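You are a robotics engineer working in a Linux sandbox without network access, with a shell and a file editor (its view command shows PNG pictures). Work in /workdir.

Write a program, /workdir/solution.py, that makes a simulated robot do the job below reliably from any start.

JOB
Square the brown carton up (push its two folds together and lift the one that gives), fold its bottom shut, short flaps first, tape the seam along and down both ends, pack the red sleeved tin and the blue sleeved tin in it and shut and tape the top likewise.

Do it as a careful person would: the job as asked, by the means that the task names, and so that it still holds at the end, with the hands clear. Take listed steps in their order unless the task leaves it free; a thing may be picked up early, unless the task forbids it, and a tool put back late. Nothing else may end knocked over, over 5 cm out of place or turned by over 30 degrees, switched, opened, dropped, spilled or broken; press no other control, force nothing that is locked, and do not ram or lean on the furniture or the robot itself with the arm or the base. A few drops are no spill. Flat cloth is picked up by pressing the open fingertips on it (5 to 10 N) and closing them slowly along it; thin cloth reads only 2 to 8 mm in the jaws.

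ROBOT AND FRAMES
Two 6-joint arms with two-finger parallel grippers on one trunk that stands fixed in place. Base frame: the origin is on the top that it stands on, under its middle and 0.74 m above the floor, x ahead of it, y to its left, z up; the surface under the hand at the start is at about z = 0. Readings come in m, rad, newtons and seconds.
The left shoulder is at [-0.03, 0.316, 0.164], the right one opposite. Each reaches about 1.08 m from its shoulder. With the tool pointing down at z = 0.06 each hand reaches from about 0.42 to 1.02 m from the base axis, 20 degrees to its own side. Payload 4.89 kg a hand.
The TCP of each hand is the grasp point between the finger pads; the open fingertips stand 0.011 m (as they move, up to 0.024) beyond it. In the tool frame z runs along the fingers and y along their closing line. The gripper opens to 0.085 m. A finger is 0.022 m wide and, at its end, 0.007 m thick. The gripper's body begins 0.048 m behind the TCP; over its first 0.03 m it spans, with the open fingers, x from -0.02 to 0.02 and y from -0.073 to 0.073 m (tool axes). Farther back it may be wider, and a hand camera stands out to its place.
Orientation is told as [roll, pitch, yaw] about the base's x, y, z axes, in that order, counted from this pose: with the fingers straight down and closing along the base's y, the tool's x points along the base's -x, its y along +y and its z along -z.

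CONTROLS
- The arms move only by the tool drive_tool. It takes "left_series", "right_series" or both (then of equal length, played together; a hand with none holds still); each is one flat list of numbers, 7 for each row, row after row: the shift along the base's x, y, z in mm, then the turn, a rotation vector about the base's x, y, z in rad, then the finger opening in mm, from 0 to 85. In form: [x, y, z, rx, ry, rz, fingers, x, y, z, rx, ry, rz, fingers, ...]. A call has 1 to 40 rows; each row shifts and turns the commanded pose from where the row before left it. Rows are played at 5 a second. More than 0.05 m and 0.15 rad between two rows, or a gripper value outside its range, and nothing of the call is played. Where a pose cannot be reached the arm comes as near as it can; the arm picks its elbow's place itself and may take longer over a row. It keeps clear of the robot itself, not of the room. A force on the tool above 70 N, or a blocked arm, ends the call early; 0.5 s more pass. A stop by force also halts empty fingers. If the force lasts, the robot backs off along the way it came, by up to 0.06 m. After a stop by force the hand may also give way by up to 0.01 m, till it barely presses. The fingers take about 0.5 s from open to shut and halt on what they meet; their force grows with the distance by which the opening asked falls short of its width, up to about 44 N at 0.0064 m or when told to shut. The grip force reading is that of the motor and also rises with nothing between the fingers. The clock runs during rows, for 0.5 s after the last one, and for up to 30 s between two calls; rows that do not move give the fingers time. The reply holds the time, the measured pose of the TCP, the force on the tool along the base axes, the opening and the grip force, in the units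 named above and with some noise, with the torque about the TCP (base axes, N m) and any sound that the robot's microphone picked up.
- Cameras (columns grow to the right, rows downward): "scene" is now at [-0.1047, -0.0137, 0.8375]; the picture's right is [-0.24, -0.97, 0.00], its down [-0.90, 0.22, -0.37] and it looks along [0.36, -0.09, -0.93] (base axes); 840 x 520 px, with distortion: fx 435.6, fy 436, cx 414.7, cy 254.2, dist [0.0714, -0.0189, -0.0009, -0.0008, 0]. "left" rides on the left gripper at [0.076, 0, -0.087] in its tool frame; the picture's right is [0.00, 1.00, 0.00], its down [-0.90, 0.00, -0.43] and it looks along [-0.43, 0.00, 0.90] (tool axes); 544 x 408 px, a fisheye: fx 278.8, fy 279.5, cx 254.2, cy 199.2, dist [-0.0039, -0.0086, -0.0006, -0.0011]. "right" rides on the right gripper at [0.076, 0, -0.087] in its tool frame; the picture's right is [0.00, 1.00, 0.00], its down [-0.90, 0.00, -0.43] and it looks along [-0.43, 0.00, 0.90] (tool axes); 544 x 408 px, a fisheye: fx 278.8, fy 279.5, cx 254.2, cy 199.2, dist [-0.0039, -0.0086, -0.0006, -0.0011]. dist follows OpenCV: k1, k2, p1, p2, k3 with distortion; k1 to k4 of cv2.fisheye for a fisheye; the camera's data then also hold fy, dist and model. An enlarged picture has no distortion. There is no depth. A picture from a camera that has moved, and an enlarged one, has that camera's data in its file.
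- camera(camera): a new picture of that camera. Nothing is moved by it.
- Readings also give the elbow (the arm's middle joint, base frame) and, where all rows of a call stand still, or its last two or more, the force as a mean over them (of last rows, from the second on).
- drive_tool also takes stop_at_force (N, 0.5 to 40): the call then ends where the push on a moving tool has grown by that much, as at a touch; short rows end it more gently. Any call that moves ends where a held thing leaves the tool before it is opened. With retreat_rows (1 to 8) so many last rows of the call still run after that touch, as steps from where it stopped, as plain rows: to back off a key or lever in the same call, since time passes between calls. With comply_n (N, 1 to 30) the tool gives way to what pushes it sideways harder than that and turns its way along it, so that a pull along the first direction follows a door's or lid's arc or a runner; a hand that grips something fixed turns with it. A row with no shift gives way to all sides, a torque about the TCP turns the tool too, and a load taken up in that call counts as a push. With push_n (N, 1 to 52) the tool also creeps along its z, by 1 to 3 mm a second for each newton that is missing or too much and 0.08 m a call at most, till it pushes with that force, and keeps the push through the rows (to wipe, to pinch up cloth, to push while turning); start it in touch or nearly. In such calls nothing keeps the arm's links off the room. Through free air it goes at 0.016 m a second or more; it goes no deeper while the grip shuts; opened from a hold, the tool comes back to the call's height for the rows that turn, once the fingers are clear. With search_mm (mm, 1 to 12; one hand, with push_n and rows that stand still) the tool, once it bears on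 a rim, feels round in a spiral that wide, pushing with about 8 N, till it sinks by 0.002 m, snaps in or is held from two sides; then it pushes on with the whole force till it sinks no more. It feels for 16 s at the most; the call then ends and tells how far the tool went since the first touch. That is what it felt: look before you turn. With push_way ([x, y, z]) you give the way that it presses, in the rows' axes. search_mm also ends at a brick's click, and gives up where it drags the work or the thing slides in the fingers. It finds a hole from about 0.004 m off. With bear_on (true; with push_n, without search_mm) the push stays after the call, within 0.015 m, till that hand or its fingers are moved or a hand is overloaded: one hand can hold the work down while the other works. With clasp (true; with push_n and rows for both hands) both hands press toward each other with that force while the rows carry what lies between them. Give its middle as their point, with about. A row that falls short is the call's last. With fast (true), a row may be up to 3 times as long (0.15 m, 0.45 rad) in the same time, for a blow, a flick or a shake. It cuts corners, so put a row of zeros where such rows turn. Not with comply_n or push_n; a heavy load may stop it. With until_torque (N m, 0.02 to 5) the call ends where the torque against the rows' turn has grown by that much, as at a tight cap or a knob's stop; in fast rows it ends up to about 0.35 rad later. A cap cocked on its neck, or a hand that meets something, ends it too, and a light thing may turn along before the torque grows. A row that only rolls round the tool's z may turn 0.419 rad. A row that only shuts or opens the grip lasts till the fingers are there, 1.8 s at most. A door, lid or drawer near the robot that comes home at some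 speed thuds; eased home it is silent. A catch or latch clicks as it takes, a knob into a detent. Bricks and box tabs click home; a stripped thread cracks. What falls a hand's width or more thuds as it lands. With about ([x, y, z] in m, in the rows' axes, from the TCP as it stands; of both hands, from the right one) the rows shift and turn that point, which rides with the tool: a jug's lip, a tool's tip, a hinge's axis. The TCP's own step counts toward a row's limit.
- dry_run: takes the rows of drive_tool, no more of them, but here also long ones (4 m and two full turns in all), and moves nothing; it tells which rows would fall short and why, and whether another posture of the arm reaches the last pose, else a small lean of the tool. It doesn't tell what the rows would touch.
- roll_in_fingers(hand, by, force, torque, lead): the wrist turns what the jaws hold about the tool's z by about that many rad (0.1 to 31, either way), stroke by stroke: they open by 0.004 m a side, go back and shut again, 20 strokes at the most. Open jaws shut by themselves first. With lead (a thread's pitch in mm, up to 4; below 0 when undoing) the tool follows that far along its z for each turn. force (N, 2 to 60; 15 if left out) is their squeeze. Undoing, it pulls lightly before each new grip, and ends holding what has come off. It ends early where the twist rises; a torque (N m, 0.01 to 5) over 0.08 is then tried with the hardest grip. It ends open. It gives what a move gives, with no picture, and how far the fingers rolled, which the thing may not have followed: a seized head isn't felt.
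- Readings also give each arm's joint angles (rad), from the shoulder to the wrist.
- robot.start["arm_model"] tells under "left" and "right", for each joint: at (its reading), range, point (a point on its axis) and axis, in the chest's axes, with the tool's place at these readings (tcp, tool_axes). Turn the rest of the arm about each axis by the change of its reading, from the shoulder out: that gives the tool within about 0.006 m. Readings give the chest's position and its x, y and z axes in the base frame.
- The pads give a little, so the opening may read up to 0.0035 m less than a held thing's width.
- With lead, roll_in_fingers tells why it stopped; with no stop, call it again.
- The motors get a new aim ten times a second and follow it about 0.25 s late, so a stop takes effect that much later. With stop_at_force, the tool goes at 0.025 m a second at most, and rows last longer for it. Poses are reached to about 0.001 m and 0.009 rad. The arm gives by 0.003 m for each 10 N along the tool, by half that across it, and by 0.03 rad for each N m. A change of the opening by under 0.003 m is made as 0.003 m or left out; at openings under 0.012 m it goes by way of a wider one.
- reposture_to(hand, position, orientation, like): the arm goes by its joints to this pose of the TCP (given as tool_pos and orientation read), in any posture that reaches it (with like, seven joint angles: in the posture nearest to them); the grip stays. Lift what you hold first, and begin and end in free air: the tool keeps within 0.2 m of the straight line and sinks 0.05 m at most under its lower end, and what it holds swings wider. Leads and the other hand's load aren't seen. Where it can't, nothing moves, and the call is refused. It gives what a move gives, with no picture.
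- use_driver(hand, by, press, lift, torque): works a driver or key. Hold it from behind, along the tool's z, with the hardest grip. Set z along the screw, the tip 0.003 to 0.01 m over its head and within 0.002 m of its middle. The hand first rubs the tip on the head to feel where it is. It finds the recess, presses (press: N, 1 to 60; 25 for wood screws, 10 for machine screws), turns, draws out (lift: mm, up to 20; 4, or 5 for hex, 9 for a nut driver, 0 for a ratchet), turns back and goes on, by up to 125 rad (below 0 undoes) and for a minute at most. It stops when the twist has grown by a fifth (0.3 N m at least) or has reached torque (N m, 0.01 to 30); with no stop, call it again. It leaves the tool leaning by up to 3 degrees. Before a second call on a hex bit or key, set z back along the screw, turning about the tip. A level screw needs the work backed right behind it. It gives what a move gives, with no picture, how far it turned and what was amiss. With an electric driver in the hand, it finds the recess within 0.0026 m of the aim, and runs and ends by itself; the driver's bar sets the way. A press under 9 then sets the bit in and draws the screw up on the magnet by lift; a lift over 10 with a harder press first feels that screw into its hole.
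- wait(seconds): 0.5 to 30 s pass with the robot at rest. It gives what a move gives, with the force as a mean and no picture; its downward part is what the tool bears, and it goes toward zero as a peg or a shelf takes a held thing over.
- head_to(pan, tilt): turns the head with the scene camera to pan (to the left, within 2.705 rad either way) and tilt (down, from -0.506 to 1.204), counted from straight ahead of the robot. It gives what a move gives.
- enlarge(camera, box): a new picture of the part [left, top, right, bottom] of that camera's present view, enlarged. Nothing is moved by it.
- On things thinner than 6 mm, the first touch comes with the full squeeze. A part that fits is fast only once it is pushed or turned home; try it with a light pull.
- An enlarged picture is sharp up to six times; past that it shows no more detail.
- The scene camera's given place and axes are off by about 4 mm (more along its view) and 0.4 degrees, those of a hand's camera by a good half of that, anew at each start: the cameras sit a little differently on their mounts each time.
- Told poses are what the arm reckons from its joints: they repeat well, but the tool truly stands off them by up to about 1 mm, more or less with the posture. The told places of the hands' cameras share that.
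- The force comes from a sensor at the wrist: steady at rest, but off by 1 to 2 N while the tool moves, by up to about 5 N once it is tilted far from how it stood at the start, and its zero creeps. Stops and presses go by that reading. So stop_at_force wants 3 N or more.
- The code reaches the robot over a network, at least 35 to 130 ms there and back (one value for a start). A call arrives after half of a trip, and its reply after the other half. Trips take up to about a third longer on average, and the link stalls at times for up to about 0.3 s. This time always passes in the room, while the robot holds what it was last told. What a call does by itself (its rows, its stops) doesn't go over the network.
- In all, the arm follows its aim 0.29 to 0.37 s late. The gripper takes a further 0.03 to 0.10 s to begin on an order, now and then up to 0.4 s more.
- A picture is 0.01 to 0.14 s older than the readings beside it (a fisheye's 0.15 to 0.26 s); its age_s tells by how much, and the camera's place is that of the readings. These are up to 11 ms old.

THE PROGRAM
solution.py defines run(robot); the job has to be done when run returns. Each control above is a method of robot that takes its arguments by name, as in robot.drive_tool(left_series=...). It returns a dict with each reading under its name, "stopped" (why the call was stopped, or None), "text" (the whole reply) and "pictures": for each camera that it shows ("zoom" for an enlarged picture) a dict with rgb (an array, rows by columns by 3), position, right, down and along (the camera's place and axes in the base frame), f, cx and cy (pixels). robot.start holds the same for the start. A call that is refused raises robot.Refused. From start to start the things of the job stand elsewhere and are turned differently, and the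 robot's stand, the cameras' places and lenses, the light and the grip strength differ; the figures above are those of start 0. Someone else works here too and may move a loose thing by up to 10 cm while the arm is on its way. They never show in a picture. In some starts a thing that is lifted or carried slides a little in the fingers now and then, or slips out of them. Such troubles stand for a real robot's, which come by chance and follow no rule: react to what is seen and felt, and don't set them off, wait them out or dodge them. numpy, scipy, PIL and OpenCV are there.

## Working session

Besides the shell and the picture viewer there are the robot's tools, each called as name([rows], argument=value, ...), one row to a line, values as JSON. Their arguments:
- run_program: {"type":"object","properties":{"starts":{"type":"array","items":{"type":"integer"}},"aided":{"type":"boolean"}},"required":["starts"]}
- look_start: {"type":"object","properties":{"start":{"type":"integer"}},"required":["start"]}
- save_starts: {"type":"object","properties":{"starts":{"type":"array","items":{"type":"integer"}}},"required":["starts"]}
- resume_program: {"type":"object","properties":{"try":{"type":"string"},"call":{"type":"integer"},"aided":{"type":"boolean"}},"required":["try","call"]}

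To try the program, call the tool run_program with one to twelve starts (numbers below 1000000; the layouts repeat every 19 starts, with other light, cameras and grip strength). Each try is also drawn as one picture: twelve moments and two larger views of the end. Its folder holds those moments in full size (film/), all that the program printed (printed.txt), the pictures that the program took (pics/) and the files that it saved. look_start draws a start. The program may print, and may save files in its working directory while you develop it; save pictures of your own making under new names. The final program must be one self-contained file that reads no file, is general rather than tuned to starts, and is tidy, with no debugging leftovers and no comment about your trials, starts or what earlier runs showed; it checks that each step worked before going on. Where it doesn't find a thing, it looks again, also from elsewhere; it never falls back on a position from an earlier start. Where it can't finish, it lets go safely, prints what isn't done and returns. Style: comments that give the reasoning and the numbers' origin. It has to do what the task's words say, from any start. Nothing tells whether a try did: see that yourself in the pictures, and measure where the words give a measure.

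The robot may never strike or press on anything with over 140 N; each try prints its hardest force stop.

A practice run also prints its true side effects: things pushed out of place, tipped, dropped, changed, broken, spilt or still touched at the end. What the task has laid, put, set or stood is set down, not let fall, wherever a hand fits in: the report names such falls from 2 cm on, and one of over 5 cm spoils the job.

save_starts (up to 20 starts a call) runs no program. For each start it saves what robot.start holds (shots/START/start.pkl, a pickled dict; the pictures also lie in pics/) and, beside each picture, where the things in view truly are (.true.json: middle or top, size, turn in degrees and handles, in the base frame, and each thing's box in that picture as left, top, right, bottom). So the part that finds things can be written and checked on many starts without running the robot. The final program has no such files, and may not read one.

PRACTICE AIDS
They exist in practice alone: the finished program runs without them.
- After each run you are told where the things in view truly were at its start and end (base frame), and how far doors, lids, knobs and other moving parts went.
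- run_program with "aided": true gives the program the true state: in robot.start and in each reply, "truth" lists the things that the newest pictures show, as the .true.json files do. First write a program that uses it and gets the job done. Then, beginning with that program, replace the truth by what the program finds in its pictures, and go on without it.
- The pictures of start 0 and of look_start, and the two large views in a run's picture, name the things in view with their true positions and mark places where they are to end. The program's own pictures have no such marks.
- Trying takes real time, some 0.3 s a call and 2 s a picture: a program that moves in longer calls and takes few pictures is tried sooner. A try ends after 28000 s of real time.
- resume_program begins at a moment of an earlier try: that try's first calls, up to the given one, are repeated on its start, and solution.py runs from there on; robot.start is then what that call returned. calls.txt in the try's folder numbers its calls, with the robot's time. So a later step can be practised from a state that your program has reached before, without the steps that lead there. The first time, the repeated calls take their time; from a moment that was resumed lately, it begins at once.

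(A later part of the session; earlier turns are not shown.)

```bash
cd /workdir; cp -r src /tmp/src_089; sed -n 1,420p src/e_job.py
```

```text
# ------------------------------------------------------------------------------------------ plans

def tin_grip(lean, camera, at=0):
    """The tool in a tin's frame: across it and leant along it. The pads bear on its rim alone, so they reach well below that."""
    return pose([at, 0, 2 * TIN[2] - 0.01], leaning(X, lean, camera * X))


def gun_grip(lean, camera, at):
    """The tool in the gun's frame: across the handle, leant towards the nose."""
    return pose([at, HANDLE_LINE, 0.032], leaning(X, lean, camera * X))


# The gun's handle lies too near the right arm's base for an upright hand, so that hand leans over the
# roll, the farther back the more it leans. For taping a hand comes from behind the handle; the right
# one's last joint has the range for that only with its camera underneath.
TAPING_GRIPS = {"left": gun_grip(-44, 1, -0.05), "right": gun_grip(-44, -1, -0.062)}
GUN_GRIPS = [gun_grip(lean, camera, at) for lean, at in ((22, -0.054), (30, -0.058), (12, -0.05), (0, -0.045), (40, -0.07), (-22, -0.05))
             for camera in (1, -1)] + [TAPING_GRIPS["left"]]
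PACKING_GRIPS = [tin_grip(10 * end, end, -0.015 * end) for end in (1, -1)]   # one grip, from either end
TIN_GRIPS = [tin_grip(lean, camera, 0.025 * lean / 45) for lean in (0, 15, -15, 30, -30, 45, -45) for camera in (1, -1)]
HIGH_GRIPS = [raised(grip, 0.014) for grip in TIN_GRIPS]   # for a tin that has fallen among other things
JAWS = {"gun": 0.05, **{name: OPEN for name in TINS}}   # the opening with which the hand comes
APPROACH = 0.08   # a grip is lined up from this far back, where the hand's camera sees the thing whole

LEG = 0.05        # how far the tape goes down each end wall, as the leaflet draws it
START_TILT, END_TILT, CUT_TILT = 5, 50, 36


def lined_up(tool, grip):
    """The tool before a grip. For taping the left hand is at the end of its reach and leant far, so it comes straight down."""
    return raised(tool, APPROACH) if is_near(grip, TAPING_GRIPS["left"], 0.02, 15) else drawn_back(tool, APPROACH)


def reaching(place, grip):
    """The tool lined up before a grip, at it, and lifted."""
    return [lined_up(place @ grip, grip), place @ grip, raised(place @ grip, 0.05)]


def gun_pose(along, height, tilt):
    """In the box's ground frame, the gun with its roller's middle there, its handle tilted ahead of upright."""
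    nose, roll_side = -Z * cos(tilt) - X * sin(tilt), Z * sin(tilt) - X * cos(tilt)
    return placed(ROLLER, np.array([along, 0, height]), np.column_stack([nose, roll_side, np.cross(nose, roll_side)]))


def fold_edge(flat, lean, side, along, height):
    """A half open hand beside a fold, touching it with the fingertips' inner edges only.

    Flat finger faces would pinch both layers of card and lock the fold.
    """
    rotation = leaning(side * X, lean, side * X)
    return flat @ touching(np.array([along, 0, height]), rotation, 0.05, -side * X)


def fixed_fold_hand(flat, gap, height=0.004, lean=10):
    return fold_edge(flat, lean, -1, FIXED_FOLD - gap, height)


def giving_fold_hand(flat, angle, gap, lift):
    """The hand at the fold that gives, when the narrow wall under it stands at this angle."""
    return fold_edge(flat, 15, 1, INNER[0] + 2 * INNER[1] * cos(angle) + gap, CARD + 2 * INNER[1] * sin(angle) + lift)


def lying_box(flat):
    return Box(flat @ pose(0 * Z, turn(X, -90)))


def flap_hand(ground, hinge, outward, rotation, angle, radius=0.055):
    """Shut fingertips on the outside of a flap that is folded in by this angle."""
    push = -outward * cos(angle) - Z * sin(angle)
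    point = hinge + (Z * cos(angle) - outward * sin(angle)) * radius - push * CARD
    return ground @ touching(point, rotation, SHUT, push)


def corner_grips(*ends):
    """In a long flap's frame, pinches on its corners, leant so far that the gripper's links stay beyond the box's end."""
    return [pose([end * (INNER[0] - 0.012), CARD / 2, 0.05], leaning(end * X, lean, camera * X))
            for end, lean, camera in product(ends, (62, 55, 70), (1, -1))]


def least_room(*moves):
    return min(move.room for move in moves)


def is_at(place, site):
    """Near enough for the moves that were planned for a site to have room still."""
    return is_near(place, site, 0.008, 3.5)


def shift_to(box, axis, goal):
    """The shift over the table (x, y, yaw) that lines a box's own axis up with that of a pose."""
    return np.array([*(goal - box.frame)[:2, 3], wrapped(heading(goal[:3, :3] @ axis) - heading(box.frame[:3, :3] @ axis), 180)])


def half_way(box, site):
    return pose((site - box.frame)[:3, 3] / 2) @ box.frame


def upside_down(site, shut=()):
    return Box(site @ pose(0 * Z, turn(X, 180)), shut)


def swept(*moves):
    """All balls of the arms and of what they move, along these moves."""
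    return np.vstack([part.reshape(-1, 4) for move in moves for part in (move.balls, move.moved)])


def clear_of(reserved, name, places):
    """For each place, how far a loose thing there is from the reserved balls, which have 1 cm to spare."""
    return (map_value(map_of(reserved), apply(places, BALLS[name][:, :3])) - BALLS[name][:, 3]).min(-1) + 0.01


class Planner:
    """Chooses places on the table and the hands' moves. Nothing here moves the robot."""

    def __init__(self, cell):
        self.cell = cell
        self.left, self.right = cell.arms
        self.give_work_to(self.left)

    def give_work_to(self, arm):
        """Have this arm tape and pack, and the other one hold the box.

        The left one does so between the arms. The right one works in front of its base and tapes towards
        itself; the left hand then only just reaches the box, which has to be turned between folding and taping.
        """
        self.worker, self.helper, self.taping_grip = arm, self.cell.other(arm), TAPING_GRIPS[arm.side]
        self.area, self.reverse, self.swivel = 0 * Z, 0, 0
        if arm is self.right:
            self.area, self.reverse, self.swivel = np.array([0.08, SHOULDER[1], 0]), 180, 20
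            arm.folded_back, arm.lowest_joints[0] = FOLDED_UP, -1.8   # its shoulder cannot swing past a box that stands there

    def for_taping(self, frame):
        """From where the box's flaps are folded, where it is taped."""
        return shifted(frame, np.array([[0, 0, -self.swivel]]))[0]

    def grid(self, *ranges):
        """Places on the table at all these x, y and yaws; x and y count from the worker's area."""
        return np.array([on_table(*self.area + place) for place in product(*ranges)])

    @contextmanager
    def supposing(self, without=(), **blocks):
        """For a while, reckon with these blocks too, and without those named."""
        kept = self.cell.blocks
        self.cell.blocks = {name: part for name, part in {**kept, **blocks}.items() if name not in without}
        try:
            yield
        finally:
            self.cell.blocks = kept

    def floor_room(self, frames, balls, skip=()):
        """For each pose, the least room of these balls, laid out from it."""
        return in_parts(lambda part: self.cell.room_at(laid_out(part, balls), skip).min(-1), frames, 1000)

    def moving(self, move, frames, balls, name):
        """Count the room of the thing that a move takes through these poses toward the move's room."""
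        room = self.floor_room(frames, balls, [name])
        move.moved, move.room = laid_out(frames, balls), min(move.room, room[np.argmax(room > 0):].min())   # it may start in touch
        if move.room <= 0 or room.min() < min(room[0] - 0.003, 0):
            raise Trouble(f"no room to move the {name}")

    @staticmethod
    def best(candidates, moves_of, what, count=25):
        """The first candidate whose moves have room enough, else the roomiest of the first so many; and its moves."""
        found = []
        for candidate in candidates[:count]:
            with suppress(Trouble):
                found.append((candidate, moves_of(candidate)))
                if least_room(*found[-1][1]) > ENOUGH:
                    break
        if not found:
            raise Trouble(f"no room {what}")
        return max(found, key=lambda result: least_room(*result[1]))

    # ---- places

    def carrying(self, arms, name, place, grips, spots):
        """The move that takes a loose thing to one of the spots by one of the grips, earlier ones by preference."""
        return self.cell.choose_arm(arms, [Move(reaching(place, grip) + reaching(spot, grip), (spot, grip)) for spot in spots for grip in grips], JAWS[name], name)

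    def handling(self, arm, name, spots, grip):
        """For each spot, an arm's room to take a loose thing from there, or to set it down."""
        poses = np.array(spots)[:, None] @ reaching(np.eye(4), grip)
        room = arm.solve(poses)[1].all(1) * 1.0
        for part, load in (poses[:, 2:], load_of(name, grip)), (poses[:, :2], NO_LOAD):
            room[room > 0] = np.minimum(room[room > 0], self.cell.rate(arm, list(map(Move, part[room > 0])), JAWS[name], load, name))
        return room

    def parking(self, name, spots, grips, reserved):
        """Those spots for a loose thing from which the worker can take it, the best first, and their rooms.

        The thing had better be clear of the `reserved` balls, though the arms may find other moves.
        """
        room = self.floor_room(spots, BALLS[name], [name])
        spots, room = spots[room > 0.008], room[room > 0.008]
        clear = clear_of(reserved, name, spots)
        merit = np.minimum(room, PLENTY) + np.minimum(clear, PLENTY) - np.linspace(0, 0.006, len(spots))
        order = np.argsort(-merit)[:5000]
        handy = np.max([self.handling(self.worker, name, spots[order], grip) for grip in grips], 0)
        ranks = [k for k in np.argsort(-merit[order] - 2 * np.minimum(handy, PLENTY)) if handy[k] > 0.004]
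        return spots[order][ranks], np.minimum(handy, np.minimum(room, clear)[order])[ranks]

    def tin_spots(self, name, place, site, reserved):
        """Where a tin can wait until it is packed; none if it can stay."""
        spots = self.grid(sweep(-0.04, 0.56, 0.012), sweep(-0.2 if self.worker is self.left else -0.5, 0.35, 0.012), (0, 45, 90, 135))
        spots = spots[np.argsort(norm(spots[:, :3, 3] - place[:3, 3]), kind="stable")]
        with self.supposing(without=["carton"], box=Box(site, (-1,)).solid()):
            if any(self.parking(name, place[None], PACKING_GRIPS, reserved)[1] > ENOUGH):
                return []
            spots = self.parking(name, spots, PACKING_GRIPS, reserved)[0]
        if not len(spots):
            raise Trouble(f"no free spot for the {name}")
        return [spot @ on_table(0, 0, yaw) for spot in spots[:12] for yaw in (0, 180)]

    def handing_over(self, place, home, arm, reserved):
        """An arm's move that lays the gun where the worker can take it for taping, and the right hand to take it home."""
        spots = self.grid(sweep(0.13, 0.43, 0.015), sweep(-0.52, -0.16, 0.015), range(100, 320, 10))
        spots, rooms = self.parking("gun", spots, [self.taping_grip], reserved)
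        spots, rooms = spots[rooms > 0][:120], rooms[rooms > 0][:120]
        there, back = ([Move(reaching(end, grip) + reaching(spot, grip), (spot, grip)) for spot in spots for grip in GUN_GRIPS] for end in (place, home))
        rooms = np.minimum(rooms, self.cell.rate(self.right, back, JAWS["gun"], work="gun").reshape(-1, len(GUN_GRIPS)).max(1))
        rooms = np.minimum(np.repeat(rooms, len(GUN_GRIPS)), self.cell.rate(arm, there, JAWS["gun"], work="gun"))
        if not (rooms > 0).any():
            raise Trouble("no spot to pass the gun from hand to hand")
        move = there[self.cell.merit(rooms).argmax()]
        move.room, move.moved = rooms[there.index(move)], laid_out(move.way[0], GUN_BALLS)
        return move

    def fetching(self, place, home, reserved):
        """The same by either arm, and if it can be to a spot clear of the reserved balls, where the gun may stay."""
        ways = list(product((self.right, self.left), (reserved, NO_LOAD)))
        return self.best(ways, lambda way: [self.handing_over(place, home, *way)], "to fetch the gun")[1][0]

    def folding_site(self, gun):
        """Where the box is to stand, and all moves made there.

        For taping the seam has to lie about diagonal, so that the worker has the gun at its own side.
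        """
        sites, grip = self.grid(sweep(0.26, 0.365, 0.015), sweep(-0.2, 0.01, 0.015), (45, 35, 55)), self.taping_grip
        free = self.floor_room(sites, footprint(-0.125, 0.125, OUTER[1]))
        sites, free = sites[free > 0.01], free[free > 0.01]
        moves = [Move(self.taping_outline(upside_down(site), grip) + self.taping_outline(Box(site, (-1,)), grip)) for site in sites]
        with self.supposing(without=["gun"]):
            room = np.minimum(self.cell.rate(self.worker, moves, HANDLE_WIDTH, load_of("gun", grip)), free)
        cost = [0.03 * norm((table_place(site) - self.area - [0.29, 0, 45]) * [1, 0.7, 0.003]) for site in sites]
        order = np.argsort(cost - np.minimum(room, PLENTY))

        def moves_of(site):
            with self.supposing(box=upside_down(self.for_taping(site)).roofed()):
                return [*self.closing(upside_down(site)), *self.closing(Box(site, (-1,))), self.handing_over(gun, gun, self.right, NO_LOAD)]

        return self.best(sites[order[room[order] > 0]] @ on_table(0, 0, self.swivel), moves_of, "to tape the box", 50)

    def turning_site(self, site):
        """Where the box is to be turned over and which way round, and the moves from the folding site and back."""
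        places = self.grid(sweep(0.21, 0.33, 0.03), sweep(-0.2, 0.04, 0.04), (25, 5))
        places = sorted(places[self.floor_room(places, footprint(-0.14, 0.14, OUTER[1])) > 0.015], key=lambda place: apart(place, site)[0])

        def moves_of(candidate):
            place, sense = candidate
            first = self.rolling(upside_down(place, (-1,)), Y, sense, place)
            second = self.rolling(Box(first[0].way, (-1,)), Y, sense, place)
            return [*first, *second, *self.rolling(upside_down(self.for_taping(site), (-1,)), Y, 0, place),
                    self.steering(Box(second[0].way, (-1,)), site)]

        return self.best(list(product([site, *places], (1, -1))), moves_of, "to turn the box over", 150)

    def squaring_sites(self):
        sites = self.grid(sweep(0.18, 0.33, 0.015), sweep(-0.24, 0.14, 0.02), (-90, -83, -76, -68, -60, -100))
        return sites[self.floor_room(sites, CARTON_POINTS, ["mounts"]) > 0.005]

    def squaring_site(self, flat, folding_site, others=()):
        """Whether the flat carton is to stay or lie at another site, how far it is to slide as it opens, and the moves up to the folding site."""
        candidates = list(product([flat, *others], (0, 0.04, -0.04, 0.08, -0.08, -0.12)))

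        def arms_room(part):
            pairs = [self.squaring(*candidate) for candidate in part]
            with self.supposing(carton=[(np.array([giving.way for _, giving in pairs]), UPPER_WALL)]):
                return np.min([self.cell.rate(arm, moves, 0.05, work="carton") for arm, moves in zip(self.cell.arms, zip(*pairs))], 0)

        ends = np.array([site @ pose(X * slide) for site, slide in candidates])
        leaning_over = footprint(FIXED_FOLD - CLUTTER_HEIGHT, INNER[0], FLAT_HALF_WIDTH)   # what it covers when it is folded past square
        room = np.min([in_parts(arms_room, candidates, AT_ONCE), self.floor_room(ends, leaning_over, ["mounts", "carton"]),
                       self.floor_room([site for site, _ in candidates], CARTON_POINTS, ["mounts", "carton"]) + 0.003], 0)
        # Best of all it stays where it is, and ends near the folding site.
        cost = [0.3 * norm(end[:3, 3] - folding_site[:3, 3]) + 0.1 * abs(slide) + 0.04 * (site is not flat)
                + 0.1 * norm(site[:3, 3] - flat[:3, 3]) for end, (site, slide) in zip(ends, candidates)]
        order = np.argsort(cost - 6 * np.minimum(room, PLENTY))

        def moves_of(k):
            with self.supposing(without=["carton"]):
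                fixed, giving = self.together(*self.squaring(*candidates[k]))
                fixed.moved = laid_out([blend(flat, candidates[k][0], share) for share in (0.5, 1)] + [ends[k]], CARTON_POINTS)
                return [fixed, giving, *(self.rolling_site(lying_box(ends[k]), folding_site)[1] if self.worker is self.left else ())]

        chosen, moves = self.best(order[room[order] > 0], moves_of, "to square the carton", 100)
        return candidates[chosen], moves

    def rolling_site(self, box, folding_site):
        """Where the lying box is to be stood up, and the moves up to the folding site."""
        def moves_of(there):
            rolls = self.rolling(there, X, -1, half_way(there, folding_site))
            shift = [] if there is box else self.rolling(box, X, 0, there.frame)
            return [*shift, *rolls, self.steering(Box(rolls[0].way), folding_site)]

        # In front of its base, the right arm has room for the roll only farther out than for squaring.
        farther = shifted(box.frame, np.array(list(product((-0.02, -0.035), (-0.06, -0.08, -0.04), (-5, -10, 0)))))
        return self.best([box] if self.worker is self.left else [box.but(frame=frame) for frame in farther], moves_of, "to stand the box up")

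    # ---- moves

    def closing(self, box):
        """All moves that pack the standing box, if it has a bottom, and shut its upper end."""
        turned = box.but(frame=self.for_taping(box.frame))
        moves = [*self.taping(turned), *self.short_folding(box), *self.long_folding(box)]
        moves += [self.steering(box.but(folded=(65, 65, 52, 52)), turned.ground())] if self.swivel else []
        return moves + [self.packing(box, corner) for corner in (1, -1) if box.shut]

    @staticmethod
    def squaring(flat, slide, first=2):
        """The outlines of both hands' moves in squaring from this angle on, the carton sliding lengthwise between them."""
        slid = flat @ pose(X * slide)
        stations = [(flat, max(first, angle)) for angle in (0, 0, 48, 58)] + [(slid, max(first, angle)) for angle in (65, 90, 105, 135)]
        fixed = [fixed_fold_hand(flat, 0.012, 0.06), fixed_fold_hand(flat, 0.012), *[fixed_fold_hand(frame, 0) for frame, _ in stations[2:5]],
                 *[fixed_fold_hand(slid, gap, height, 25) for gap, height in ((0.003, 0.0095), (0.05, 0.06), (0.05, 0.15))]]
        giving = [giving_fold_hand(flat, first, 0.012, 0.05), giving_fold_hand(flat, first, 0.012, 0),
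                  *[giving_fold_hand(frame, angle, 0, 0) for frame, angle in stations[2:]]]
        return Move(fixed), Move(giving, [frame @ pose(2 * INNER[1] * (X * cos(angle) + Z * sin(angle))) for frame, angle in stations])

    def together(self, fixed, giving):
        """Rate the two moves of squaring. The upper wall rises to the height of the arms' shoulders."""
        with self.supposing(without=["box"], carton=[(np.array(giving.way), UPPER_WALL)]):
            self.cell.choose(self.right, [giving], 0.05, work="carton")   # the left hand leaves when the walls are upright
            return self.cell.choose(self.left, [fixed], 0.05, work="carton", beside=giving.balls[:6]), giving

    def sliding(self, arm, place, grip, goal):
        """A hand's poses that slide the gun over the table; none if things are in the way."""
        def room_at(places):
            room = self.floor_room(places, GUN_BALLS, ["gun"]) + 0.002   # its balls are that much too large
            joints, reached = arm.solve(places @ grip)
            free = reached & (room > 0)
            room[free] = np.minimum(room[free], self.cell.arm_room(arm, joints[free], HANDLE_WIDTH, NO_LOAD, "gun")[1])
            return room * free

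        with suppress(Trouble):
            move = Move(roomiest_way(room_at, place, goal) @ grip)
            return move.poses if self.cell.rate(arm, [move], HANDLE_WIDTH, work="gun")[0] > -0.004 else None

    def dragging(self, flat, site):
        """One hand's move that slides the flat carton under two fingertips."""
        def clearance(places):
            return self.floor_room(shifted(np.eye(4), places), CARTON_POINTS, ["carton", "mounts"])[:, None]

        start, end = table_place(flat), table_place(site)
        end[2] = start[2] + wrapped(end[2] - start[2])
        corners, way = find_path(clearance, start, end, np.array([0.05, 0.05, 15]), 0.012), [flat]
        for a, b in zip(corners, corners[1:]):
            # The fingertips turn it only while it also slides, by 0.4 m a radian; in a tight turn they go round in circles.
            circles = max(0, int(np.ceil((0.4 * np.radians(abs(b - a)[2]) - norm((b - a)[:2])) / (2 * np.pi * 0.01))))
            for share in np.linspace(0, 1, max(5, 6 * circles)):
                angle = 360 * circles * share
                way.append(on_table(*a + (b - a) * share + 0.01 * (circles > 0) * (X * cos(angle) + Y * sin(angle))))
        way.append(site)

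        holds = [touching(np.array([at, 0, 0.011]), leaning(X, lean, camera * X), OPEN, -Z)
                 for at in (0.04, 0, 0.09) for lean in (0, -15, 15, -30, 30) for camera in (1, -1)]
        return self.drawing("carton", way, holds, OPEN)

    def freeing(self, name, place, grips):
        """One hand's move that slides a cornered thing under its shut fingertips to where one of the grips has room."""
        steps = [(far * cos(angle), far * sin(angle), 0) for far in (0.05, 0.08, 0.12, 0.18) for angle in range(0, 360, 30)]
        top = np.array([*BLOCKS[name][0][0][:2], LOOSE_HEIGHT])   # of the gun, that is its roll's hub
        holds = [touching(top, turn(Z, yaw) @ leaning(X, lean, camera * X), SHUT, -Z)
                 for lean in (15, 30, 45) for yaw in range(0, 360, 45) for camera in (1, -1)]

        def moves_of(goal):
            way = [blend(place, goal, share) for share in sweep(0, 1, 0.125)]
            taking, move = self.carrying(self.cell.arms, name, goal, grips, [goal]), self.drawing(name, way, holds, SHUT)
            self.moving(move, way, BALLS[name], name)
            return move, taking

        goals = shifted(place, np.array(steps))
        return self.best(goals[self.floor_room(goals, BALLS[name], [name]) > 0.005], moves_of, f"to get at the {name}", 48)[1][0]

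    def drawing(self, name, way, holds, opening):
        """The move that presses on a thing by one of the holds and takes it along a way."""
        moves = [Move([raised(way[0] @ hold, 0.06), *[place @ hold for place in way], raised(way[-1] @ hold, 0.06)], way[-1]) for hold in holds]
        return self.cell.choose_arm(self.cell.arms, moves, opening, name)

    def rolling(self, box, axis, sense, goal):
        """Both hands' moves that roll the clasped box a quarter turn about its own x or y axis.

        One hand's two fingertips turn it, the other's shut tips are the pivot. `sense` is 1, -1, or 0
        for no roll; meanwhile that axis goes over the table to line up with that of the pose `goal`.
        """
        # A box that is only shifted can be taken higher up, by steeper hands.
        middle, cones = (box.frame[:3, 3], (56, 48, 64)) if sense else (box.frame[:3, 3] + Z * 0.025, (64, 72, 78))
        half, about = OUTER @ axis, box.frame[:3, :3] @ axis
        leftward = about * np.sign(about[1])
        # The box is lifted, turned and set down. It may lag behind the hand, so it never sinks while it turns.
        shares = np.array([0, *sweep(0, 1, 1 / 12), 1])
        unrolled = shifted(box.frame, shares[:, None] * shift_to(box, axis, goal))
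        frames = np.array([frame @ pose(0 * Z, turn(axis, 90 * sense * share)) for frame, share in zip(unrolled, shares)])
        frames[:, 2, 3] -= [box.lowest(frame) for frame in frames]
        frames[1:-1, 2, 3] = np.maximum.accumulate(frames[1:-1, 2, 3]) + 0.012
        unrolled[:, 2, 3] = frames[:, 2, 3]

        def clasping(outward, cone, swing, opening):
            rotation = axes(-outward * cos(cone) - turn(leftward, swing) @ Z * sin(cone), outward)
            tool = touching(middle + outward * (half - 0.002), rotation, opening, -outward)   # 2 mm each make 5 N
            steps = (frames if opening else unrolled) @ inverse(box.frame)
            near, far = ([raised(step @ pose(outward * gap) @ tool, lift) for step in steps[[0, -1]]] for gap, lift in ((0.02, 0), (0.04, 0.02)))
            return Move([far[0], near[0], *steps @ tool, near[1], far[1]], frames[-1])

        pairs = []
        for turner in self.cell.arms:
            choices = []
            for arm, outward in ((self.left, leftward), (self.right, -leftward)):
                if arm is turner:   # it swings through a quarter turn, so it starts 45 degrees back
                    opening, swings = 0.06, np.array([0, 15, -15, 30, -30]) - 45 * sense * np.sign(about[1])
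                else:
```

```bash
cd /workdir; (OMP_NUM_THREADS=1 nohup sh dev/kall.sh > /tmp/kall_089.txt 2>&1 &); cat dev/kall.sh; sed -n 420,800p src/e_job.py
```

```text
#!/bin/bash
cd /workdir; L=${@:-0 1 3 4 5 6 7 8 9 10 11 12 13 14 15 16 17 18}
echo $L | tr ' ' '\n' | OMP_NUM_THREADS=1 xargs -P2 -n1 python dev/kmock.py 2>&1 | sort -n | sed 's/np.float64//g' | cut -c1-${W:-400}
                else:
                    opening, swings = SHUT, (0, 25, -25, 50, -50)
                choices += [[clasping(outward, cone, swing, opening) for cone in cones for swing in swings], opening]
            with self.supposing(box=carried(box.solid(), frames[np.pad(range(len(frames)), 2, "edge")] @ inverse(box.frame))), suppress(Trouble):
                pairs.append(self.cell.choose_pair(*choices, "box"))
        if not pairs:
            raise Trouble("the arms have no room to roll the box")
        pair = pairs[self.cell.merit(np.array([least_room(*pair) for pair in pairs])).argmax()]
        self.moving(pair[0], frames, box.points(), "box")
        return pair

    def shifting(self, box, site):
        """Both hands' moves that carry the standing box to a site, clasped by its long walls or by its short ones."""
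        return self.best((Y, X), lambda axis: self.rolling(box, axis, 0, site), "to clasp the box")[1]

    def steering(self, box, site):
        """One hand's move that slides the standing box to a site, holding it by an upper long flap."""
        ground, grips, folded = box.ground(), [], max(box.folded[2:]) > 20
        way, opening = [blend(ground, site, share) for share in sweep(0, 1, 0.25)], 0.03 if folded else 0.04
        rim = [pose([0, CARD / 2, FLAP - 0.012], leaning(X, lean, camera * X)) for lean in (0, 15, -15, 30, -30) for camera in (1, -1)]
        for crease, angle in map(box.long_flap, (1, -1)):
            grips += [inverse(ground) @ crease @ pose(0 * Z, turn(X, angle)) @ grip for grip in (corner_grips(1, -1) if folded else rim)]

        def moves_of(arm):
            moves = [Move([drawn_back(ground @ grip, 0.06), *[place @ grip for place in way], drawn_back(site @ grip, 0.06)],
                          site @ inverse(ground) @ box.frame) for grip in grips]
            return [self.cell.choose(arm, moves, opening, work="box")]

        with self.supposing(box=carried(box.blocks(), [ground, *way, site] @ inverse(ground))):
            move, = self.best(self.cell.arms, moves_of, "to take the box by a flap")[1]
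        self.moving(move, way, footprint(-OUTER[0], OUTER[0], OUTER[1]), "box")
        return move

    def spreading(self, box):
        """Both hands' moves that bend a long flap outward each, from inside."""
        asides = (0, 15, -15) if self.worker is self.left else (0, -30, 45)   # there the left hand has to keep off the right arm

        def moves(outward):
            found = []
            for lean, aside, camera in product((20, 10, 30), asides, (outward, -outward)):
                rotation = turn(Y, aside) @ leaning(outward, lean, camera)
                inside, out = (box.ground() @ touching(outward * far + Z * (box.top() + 0.05), rotation, SHUT, outward) for far in (0.05, 0.096))
                found.append(Move([raised(inside, 0.06), inside, out, inside, raised(inside, 0.06)]))
            return found

        with self.supposing(box=box.walls()):
            return self.cell.choose_pair(moves(Y), SHUT, moves(-Y), SHUT, "box")

    def short_folding(self, box):
        """Both hands' moves that fold a short flap each, so that their pushes cancel."""
        ground, top = box.ground(), box.top()

        def moves(outward):
            hinge, found = outward * INNER[0] + Z * (top - 2 * CARD), []
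            for lean, aside, camera in product((20, 10, 30), (0, 10, -10), (1, -1)):
                rotation = turn(X, aside) @ leaning(outward, lean, camera * outward)
                poses = [flap_hand(ground, hinge, outward, rotation, angle) for angle in (-20, *sweep(0, 120, 10), 90, 50)]
                found.append(Move([raised(poses[0], 0.05), *poses, raised(poses[-1], 0.06)]))
            return found

        with self.supposing(box=box.body(*[([0, side * INNER[1], top], [INNER[0], CARD, FLAP]) for side in (1, -1)])):
            return self.cell.choose_pair(moves(X), SHUT, moves(-X), SHUT, "box")

    def long_folding(self, box):
        """The moves that turn one long flap by its corner, hold the short ones down meanwhile, and shut each long one."""
        ground, top = box.ground(), box.top()

        def shutting(outward, along=0, leans=(35, 25, 45), asides=(0, 20, -20)):
            hinge, found = outward * INNER[1] + X * along + Z * (top - CARD), []
            for lean, aside, camera in product(leans, asides, (outward, -outward, X, -X)):
                rotation = turn(Y, aside) @ leaning(outward, lean, camera)
                poses = [flap_hand(ground, hinge, outward, rotation, angle) for angle in (-20, *sweep(-5, 93, 10), 60, 30)]
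                found.append(Move([pose(ground[:3, :3] @ outward * 0.03 + Z * 0.03) @ poses[0], *poses, raised(poses[-1], 0.06)]))
            return found

        (crease, folded), pinches = box.long_flap(1), []
        for grip in corner_grips(1):
            poses = [crease @ pose(0 * Z, turn(X, angle)) @ grip for angle in (*np.linspace(folded, 48, 7), 32, 18)]
            pinches.append(Move([drawn_back(poses[0], 0.06), *poses, drawn_back(poses[-1], 0.06)]))
        holds = [ground @ touching(np.array([0, -0.03, top - 2 * CARD]), leaning(-Y, lean, camera * Y), OPEN, -Z)
                 for lean, camera in product((0, 5), (-1, 1))]
        with self.supposing(box=box.body(*[([0, side * INNER[1], top], [INNER[0], CARD, FLAP]) for side in (1, -1)])):
            pinch, hold = self.cell.choose_pair(pinches, 0.03, [Move([raised(hold, 0.11), hold]) for hold in holds], OPEN, "box")
        with self.supposing(box=box.body()):
            right = self.cell.choose(self.right, shutting(-Y), SHUT, work="box", beside=pinch.balls[-4:])
            # In front of the right arm's base, that arm lies over the other flap, all but its far end.
            lefts = shutting(Y) if self.worker is self.left else shutting(Y, 0.06, (15, 25), (50, 40))
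            return pinch, hold, right, self.cell.choose(self.left, lefts, SHUT, work="box", beside=right.balls[-4:])

    def taping_frame(self, box):
        """The box's ground frame with x the way that the tape runs."""
        return box.ground() @ on_table(0, 0, self.reverse)

    def taping_outline(self, box, grip):
        """The tool's main poses in taping: five while a hand holds ahead of it, then five with that hand behind."""
        top = box.top()
        wall, over = OUTER[0] + ROLLER_RADIUS, top + ROLLER_RADIUS
        return [self.taping_frame(box) @ gun_pose(*where) @ grip for where in (
            (-wall - 0.03, top - LEG, START_TILT), (-wall, top - LEG, START_TILT), (-wall, top - 0.03, START_TILT),
            (-wall, over, START_TILT), (-0.07, over, START_TILT + 5), (0.06, over, 40), (wall, over, END_TILT),
            (wall, top - LEG, END_TILT), (wall, top - LEG, CUT_TILT), (wall + 0.03, top - LEG, CUT_TILT))]

    def taping(self, box, grip=None):
        """The outline of the worker's move with the gun, and the helper's holds ahead of it and behind it."""
        grip = self.taping_grip if grip is None else grip

        def hold(beside, opening, *ranges):
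            """The open hand across the seam, a fingertip on each long flap."""
            tools = [self.taping_frame(box) @ touching(np.array([at, 0, box.top()]), turn(Z, yaw) @ leaning(X, lean, camera * X), opening, -Z)
                     for at, yaw, lean, camera in product(*ranges, (1, -1))]
            return self.cell.choose(self.helper, [Move([raised(tool, 0.07), tool]) for tool in tools], opening, work="box", beside=beside)

        with self.supposing(without=["gun"], box=box.body()):
            taper = self.cell.choose(self.worker, [Move(self.taping_outline(box, grip))], HANDLE_WIDTH, load_of("gun", grip), "box")
            if self.helper is self.right:
                ahead = hold(taper.balls[:5], 0.065, (0.05, 0.07, 0.03), (-20, -35, 0, -50), (40, 25, 55, 10))
            else:   # the left hand reaches that far only when leant back towards its base
                ahead = hold(taper.balls[:5], OPEN, (0.05, 0.06), (-130, -125, -120), (55, 40, 65))
            return taper, ahead, hold(taper.balls[5:], 0.065, (-0.075, -0.06), (180, 165, 195, 150, 210), (40, 25, 55, 10))

    def peeking(self, box):
        """A move of the left hand to where its camera sees the box's far end wall."""
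        moves = [Move([box.ground() @ pose([out, 0, box.top() + up], leaning(X, lean, camera * X))])
                 for out, up, lean, camera in product((0.19, 0.16), (0.04, 0.08), (45, 30, 15), (1, -1))]
        return self.cell.choose(self.left, moves, self.left.opening)

    def packing(self, box, corner):
        """The worker's move that lays a tin lengthwise in one of two opposite corners, and then pushes it to the wall.

        The knuckles have only 7 mm to either side in the box (14 mm with shut fingers), so the hand goes
        in along its middle and then swings about them. Two fingers do not fit beside two tins, so the
        tins lie staggered and are held near their outer ends.
        """
        ground = box.ground() @ on_table(0, 0, 90 + 90 * corner)
        tool, rim = pose(Z * 2 * CARD) @ PACKING_GRIPS[0], box.top() - CARD + FLAP
        knuckles = drawn_back(tool, 0.095)[:3, 3]
        poses = [ground @ pose([-out, aside, height]) @ placed(knuckles, knuckles, turn(X, swing)) @ tool for out, aside, swing, height in (
            (0.02, 0, 0, rim + 0.03), (0.02, 0, 0, 0.074), (0.035, 0.003, 11, 0.062), (0.035, 0.003, 11, 0.003),
            (0.02, -0.007, -12, 0.074), (0.02, -0.007, -12, 0.014), (0.02, 0.001, 5, 0.014))]
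        with self.supposing(box=box.walls()):
            return self.cell.choose(self.worker, [Move(poses)], 2 * TIN[1], work="box")


# -------------------------------------------------------------------------------------------- job

TRIES = 6   # for each action of a step


class Job:
    """The steps of the job, and where the things are believed to be."""

    def __init__(self, robot):
        self.cell = Cell(robot)
        self.eyes, self.plan = Eyes(self.cell), Planner(self.cell)
        self.left, self.right = self.cell.arms
        self.places = {}       # of the things that lie on the table
        self.parked = {}       # where the tins are out of the way
        self.held = {}         # for a hand's side: the name of what it holds, its grip, and where that lay
        self.packed = set()
        self.box = None        # once the carton has been opened
        self.shapes = []       # what else may have become of the box since it was last seen
        self.squaring_site = self.rolling_site = self.folding_site = self.turning_site = self.sense = None
        self.reserved = {}     # for each loose thing, the balls of the planned moves that it had better be clear of
        self.homes = {}        # where each lay when it was first taken
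        self.shoved = False
        self.flaps_clear = {}  # for each end of the box, where that is known better than by sight

    # ---- keeping track

    def set_place(self, name, place):
        self.places[name] = place
        self.cell.blocks[name] = blocks_of(name, place)

    def forget(self, name):
        self.places.pop(name, None)
        self.cell.blocks.pop(name, None)

    def set_box(self, box, *shapes):
        self.box, self.shapes = box, list(shapes)
        self.cell.blocks["box"] = box.blocks() if box else []

    @staticmethod
    def holds(arm, name):
        return WIDTHS[name][0] < arm.width < WIDTHS[name][1]

    def home(self, name):
        return self.homes.get(name, self.places[name])

    def missing(self):
        return [name for name in BALLS if name not in self.places and name not in self.packed]

    def look_around(self):
        """Take the arms out of the way and see where everything is now."""
        if set(self.missing()) & set(TINS) and self.box and self.box.upper_end == 1:
            self.cell.travel(self.plan.worker, self.plan.packing(self.box, 1).poses[0], OPEN)
            self.packed |= self.eyes.tins_in(self.box, self.plan.worker)
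        picture = self.eyes.look()
        if self.box and "carton" in self.places:   # has it opened?
            box, score = find_box(picture, [self.box, *self.shapes], self.cell.clutter)
            if score > BOX_FOUND + 0.05 and box.angle > 15:
                self.forget("carton")
            self.set_box(None if "carton" in self.places else box)
        lost = self.missing()
        for name in sorted(self.places, key=lambda name: name != "gun"):
            place, score = find_again(picture, name, self.places)
            if score > FOUND:   # else it is hidden, and a hand's camera will check before it is taken
                self.set_place(name, self.eyes.flat_carton(place) if name == "carton" else place)
            elif name == "carton":
                lost.append(name)
        if self.box:
            self.look_at_box(picture)
        for name, place in self.eyes.find_things(lost, self.places)[0].items() if lost else ():
            self.set_place(name, place)

    def look_at_box(self, picture):
        box, close_up = self.eyes.box(picture, [self.box, *self.shapes])
        self.set_box(box)
        if box.flat_ends != box.shut and shows_tape(close_up, box, -1, 0):
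            with suppress(Trouble):   # without room for a look at the far wall, the rest has to do
                self.cell.begin(self.plan.peeking(box))
                if not shows_tape(self.eyes.hand_picture(self.left), box, 1):
                    return
            self.set_box(Box(box.frame, box.flat_ends))

    def notice_move(self):
        """Look past the arms whether the carton has been moved. If so, note where it seems to be."""
        picture = self.eyes.glance()
        if self.box:
            box, score = find_box(picture, [self.box, *self.shapes], self.cell.clutter, BOX_PLAIN)
            if score > BOX_FOUND + 0.05 and not is_near(box.frame, self.box.frame, 0.016, 7):
                self.set_box(box, self.box, *self.shapes)
                return True
        else:
            place, score = find_again(picture, "carton", self.places)
            if score > FOUND and not is_near(place, self.places["carton"], 0.012, 4):
                self.set_place("carton", place)
                return True

    def check_in_place(self):
        """Someone may have moved the carton while the arms were on their way."""
        self.eyes.check("carton", self.box.frame if self.box else self.places["carton"], self.notice_move)

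    def let_go(self):
        """After a mishap: free the hands, and set down what one of them still holds."""
        cell = self.cell
        for arm in cell.arms:
            arm.aim = arm.tool
            if arm.side not in self.held or not self.holds(arm, self.held[arm.side][0]):
                self.open(arm, min(arm.width + 0.016, OPEN))
        self.notice_move()
        cell.withdraw()
        for arm in [arm for arm in cell.arms if arm.side in self.held]:
            name, grip, origin = self.held[arm.side]
            spots = shifted(origin, np.array(sorted(product(sweep(-0.12, 0.12, 0.02), sweep(-0.12, 0.12, 0.02), [0]), key=np.linalg.norm)))
            room = np.minimum(self.plan.floor_room(spots, BALLS[name]), self.plan.handling(arm, name, spots, grip))
            self.put(arm, spots[np.minimum(room, 0.004).argmax()])

    # ---- loose things

    def pick(self, arm, name, grips):
        """Grip a loose thing by the best of the grips."""
        cell, place = self.cell, self.places[name]
        move = cell.choose(arm, [Move(reaching(place, grip), grip) for grip in grips], JAWS[name], work=name)
        cell.begin(move)
        self.forget(name)   # it has to be searched for unless it shows here
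        self.set_place(name, self.eyes.loose_thing(name, {**self.places, name: place}, arm))
        if not is_near(self.places[name], place, 0.02, 12):
            raise Trouble(f"the {name} is not where it was")
        above, tool, _ = reaching(self.places[name], move.way)
        cell.drive({arm: [above, blend(above, tool, 0.4)]})
        cell.drive({arm: [tool]}, 0.006, guard=12)
        cell.grip(arm, SHUT)
        if not self.holds(arm, name):
            raise Trouble(f"the fingers missed the {name}")
        self.homes.setdefault(name, self.places[name])
        return move.way

    def lift(self, arm, name, grip):
        self.held[arm.side], arm.load = (name, grip, self.places[name]), load_of(name, grip)
        self.forget(name)
        self.cell.drive({arm: [raised(arm.aim, 0.05)]}, 0.015)

    def open(self, arm, opening):
        self.held.pop(arm.side, None)
        arm.load = NO_LOAD
        self.cell.grip(arm, opening)

    def leave(self, arm, name, place, grip):
        """Let go of a thing that is on the table, and take the hand off it."""
        self.open(arm, JAWS[name] if name == "gun" else arm.width + 0.016)
        self.set_place(name, place)
        self.cell.drive({arm: [lined_up(arm.aim, grip)]}, 0.025)

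    def put(self, arm, place):
        """Set a held thing down on the table."""
        name, grip, _ = self.held[arm.side]
        self.cell.travel(arm, raised(place @ grip, 0.05))
        self.cell.lower(arm, place @ grip, 15, 0.035)
        self.leave(arm, name, place, grip)

    def is_parked(self, name):
        return name in self.packed or name in self.parked and is_near(self.places[name], self.parked[name], 0.012, 10)

    def park_tins(self):
        """Move each tin that is in the way, or that the worker cannot take as it has to for packing."""
        for name in sorted([name for name in TINS if not self.is_parked(name)], key=lambda name: -self.places[name][0, 3]):
            spots = self.plan.tin_spots(name, self.places[name], self.folding_site, self.reserved[name])
            if spots and not self.move_tin(name, spots):
                return self.drag(name, self.plan.freeing(name, self.places[name], TIN_GRIPS))
            self.parked[name] = self.places[name]

    def move_tin(self, name, spots):
        """Carry a tin to one of the spots, if a hand has room to grip it."""
        for grips in TIN_GRIPS, HIGH_GRIPS:
            try:
                move = self.plan.carrying(self.cell.arms, name, self.places[name], grips, spots)
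            except Trouble:
                continue
            spot, grip = move.way
            self.lift(move.arm, name, self.pick(move.arm, name, [grip]))
            self.put(move.arm, spot)
            return True

    def move_gun(self, move):
        """Take the gun to a spot, sliding it if there is a way: lifted flat, it pivots in a weak grip."""
        arm, (spot, grip) = move.arm, move.way
        self.pick(arm, "gun", [grip])
        way = self.plan.sliding(arm, self.places["gun"], grip, spot)
        if way:
            self.cell.drive({arm: way}, 0.015, 0.08)
            self.leave(arm, "gun", spot, grip)
        else:
            self.lift(arm, "gun", grip)
            arm.load = drooping(arm.load)
            self.put(arm, spot)

    def gun_is_at_hand(self):
        return self.plan.handling(self.plan.worker, "gun", [self.places["gun"]], self.plan.taping_grip)[0] > 0.002

    def gun_is_home(self):
        return is_near(self.places["gun"], self.home("gun"), 0.03, 18)

    def gun_is_aside(self):
        return self.gun_is_home() or clear_of(self.reserved["gun"], "gun", self.places["gun"]) > 0

    def fetch_gun(self):
        """Lay the gun where the worker can take it for taping; if it has fallen into a corner, draw it out first."""
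        try:
            move = self.plan.fetching(self.places["gun"], self.home("gun"), self.reserved["gun"])
        except Trouble:
            return self.drag("gun", self.plan.freeing("gun", self.places["gun"], GUN_GRIPS))
        self.move_gun(move)

    def return_gun(self):
        """Lay the gun back, as near to where it lay as an arm has room; by way of a handier spot if need be."""
        steps = sorted(product((0, 0.015, -0.015), (0, 0.015, -0.015), (0, 10, -10)), key=np.count_nonzero)
        try:
            move = self.plan.carrying(self.cell.arms, "gun", self.places["gun"], GUN_GRIPS, shifted(self.home("gun"), np.array(steps)))
        except Trouble:
            return self.fetch_gun()
        self.move_gun(move)

    # ---- making room

    def survey(self):
        for name, place in self.eyes.survey().items():
            self.set_place(name, place)

    def choose_sites(self):
        """Decide where each step is done. The tins are left out of that: they will make way."""
        plan, gun, flat = self.plan, self.places["gun"], self.places["carton"]
        with plan.supposing(without=["carton", *TINS]):
            try:
                self.folding_site, taping = plan.folding_site(gun)
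            except Trouble:   # there is no room between the arms
                plan.give_work_to(self.right)
                self.folding_site, taping = plan.folding_site(gun)
            (self.turning_site, self.sense), turning = plan.turning_site(self.folding_site)
            (self.squaring_site, slide), squaring = plan.squaring_site(flat, self.folding_site, plan.squaring_sites())
            if least_room(*squaring) < ENOUGH:   # search more finely round there
                nearby = shifted(self.squaring_site, np.array(list(product(sweep(-0.012, 0.012, 0.006), sweep(-0.012, 0.012, 0.006), sweep(-4, 4, 2)))))
```

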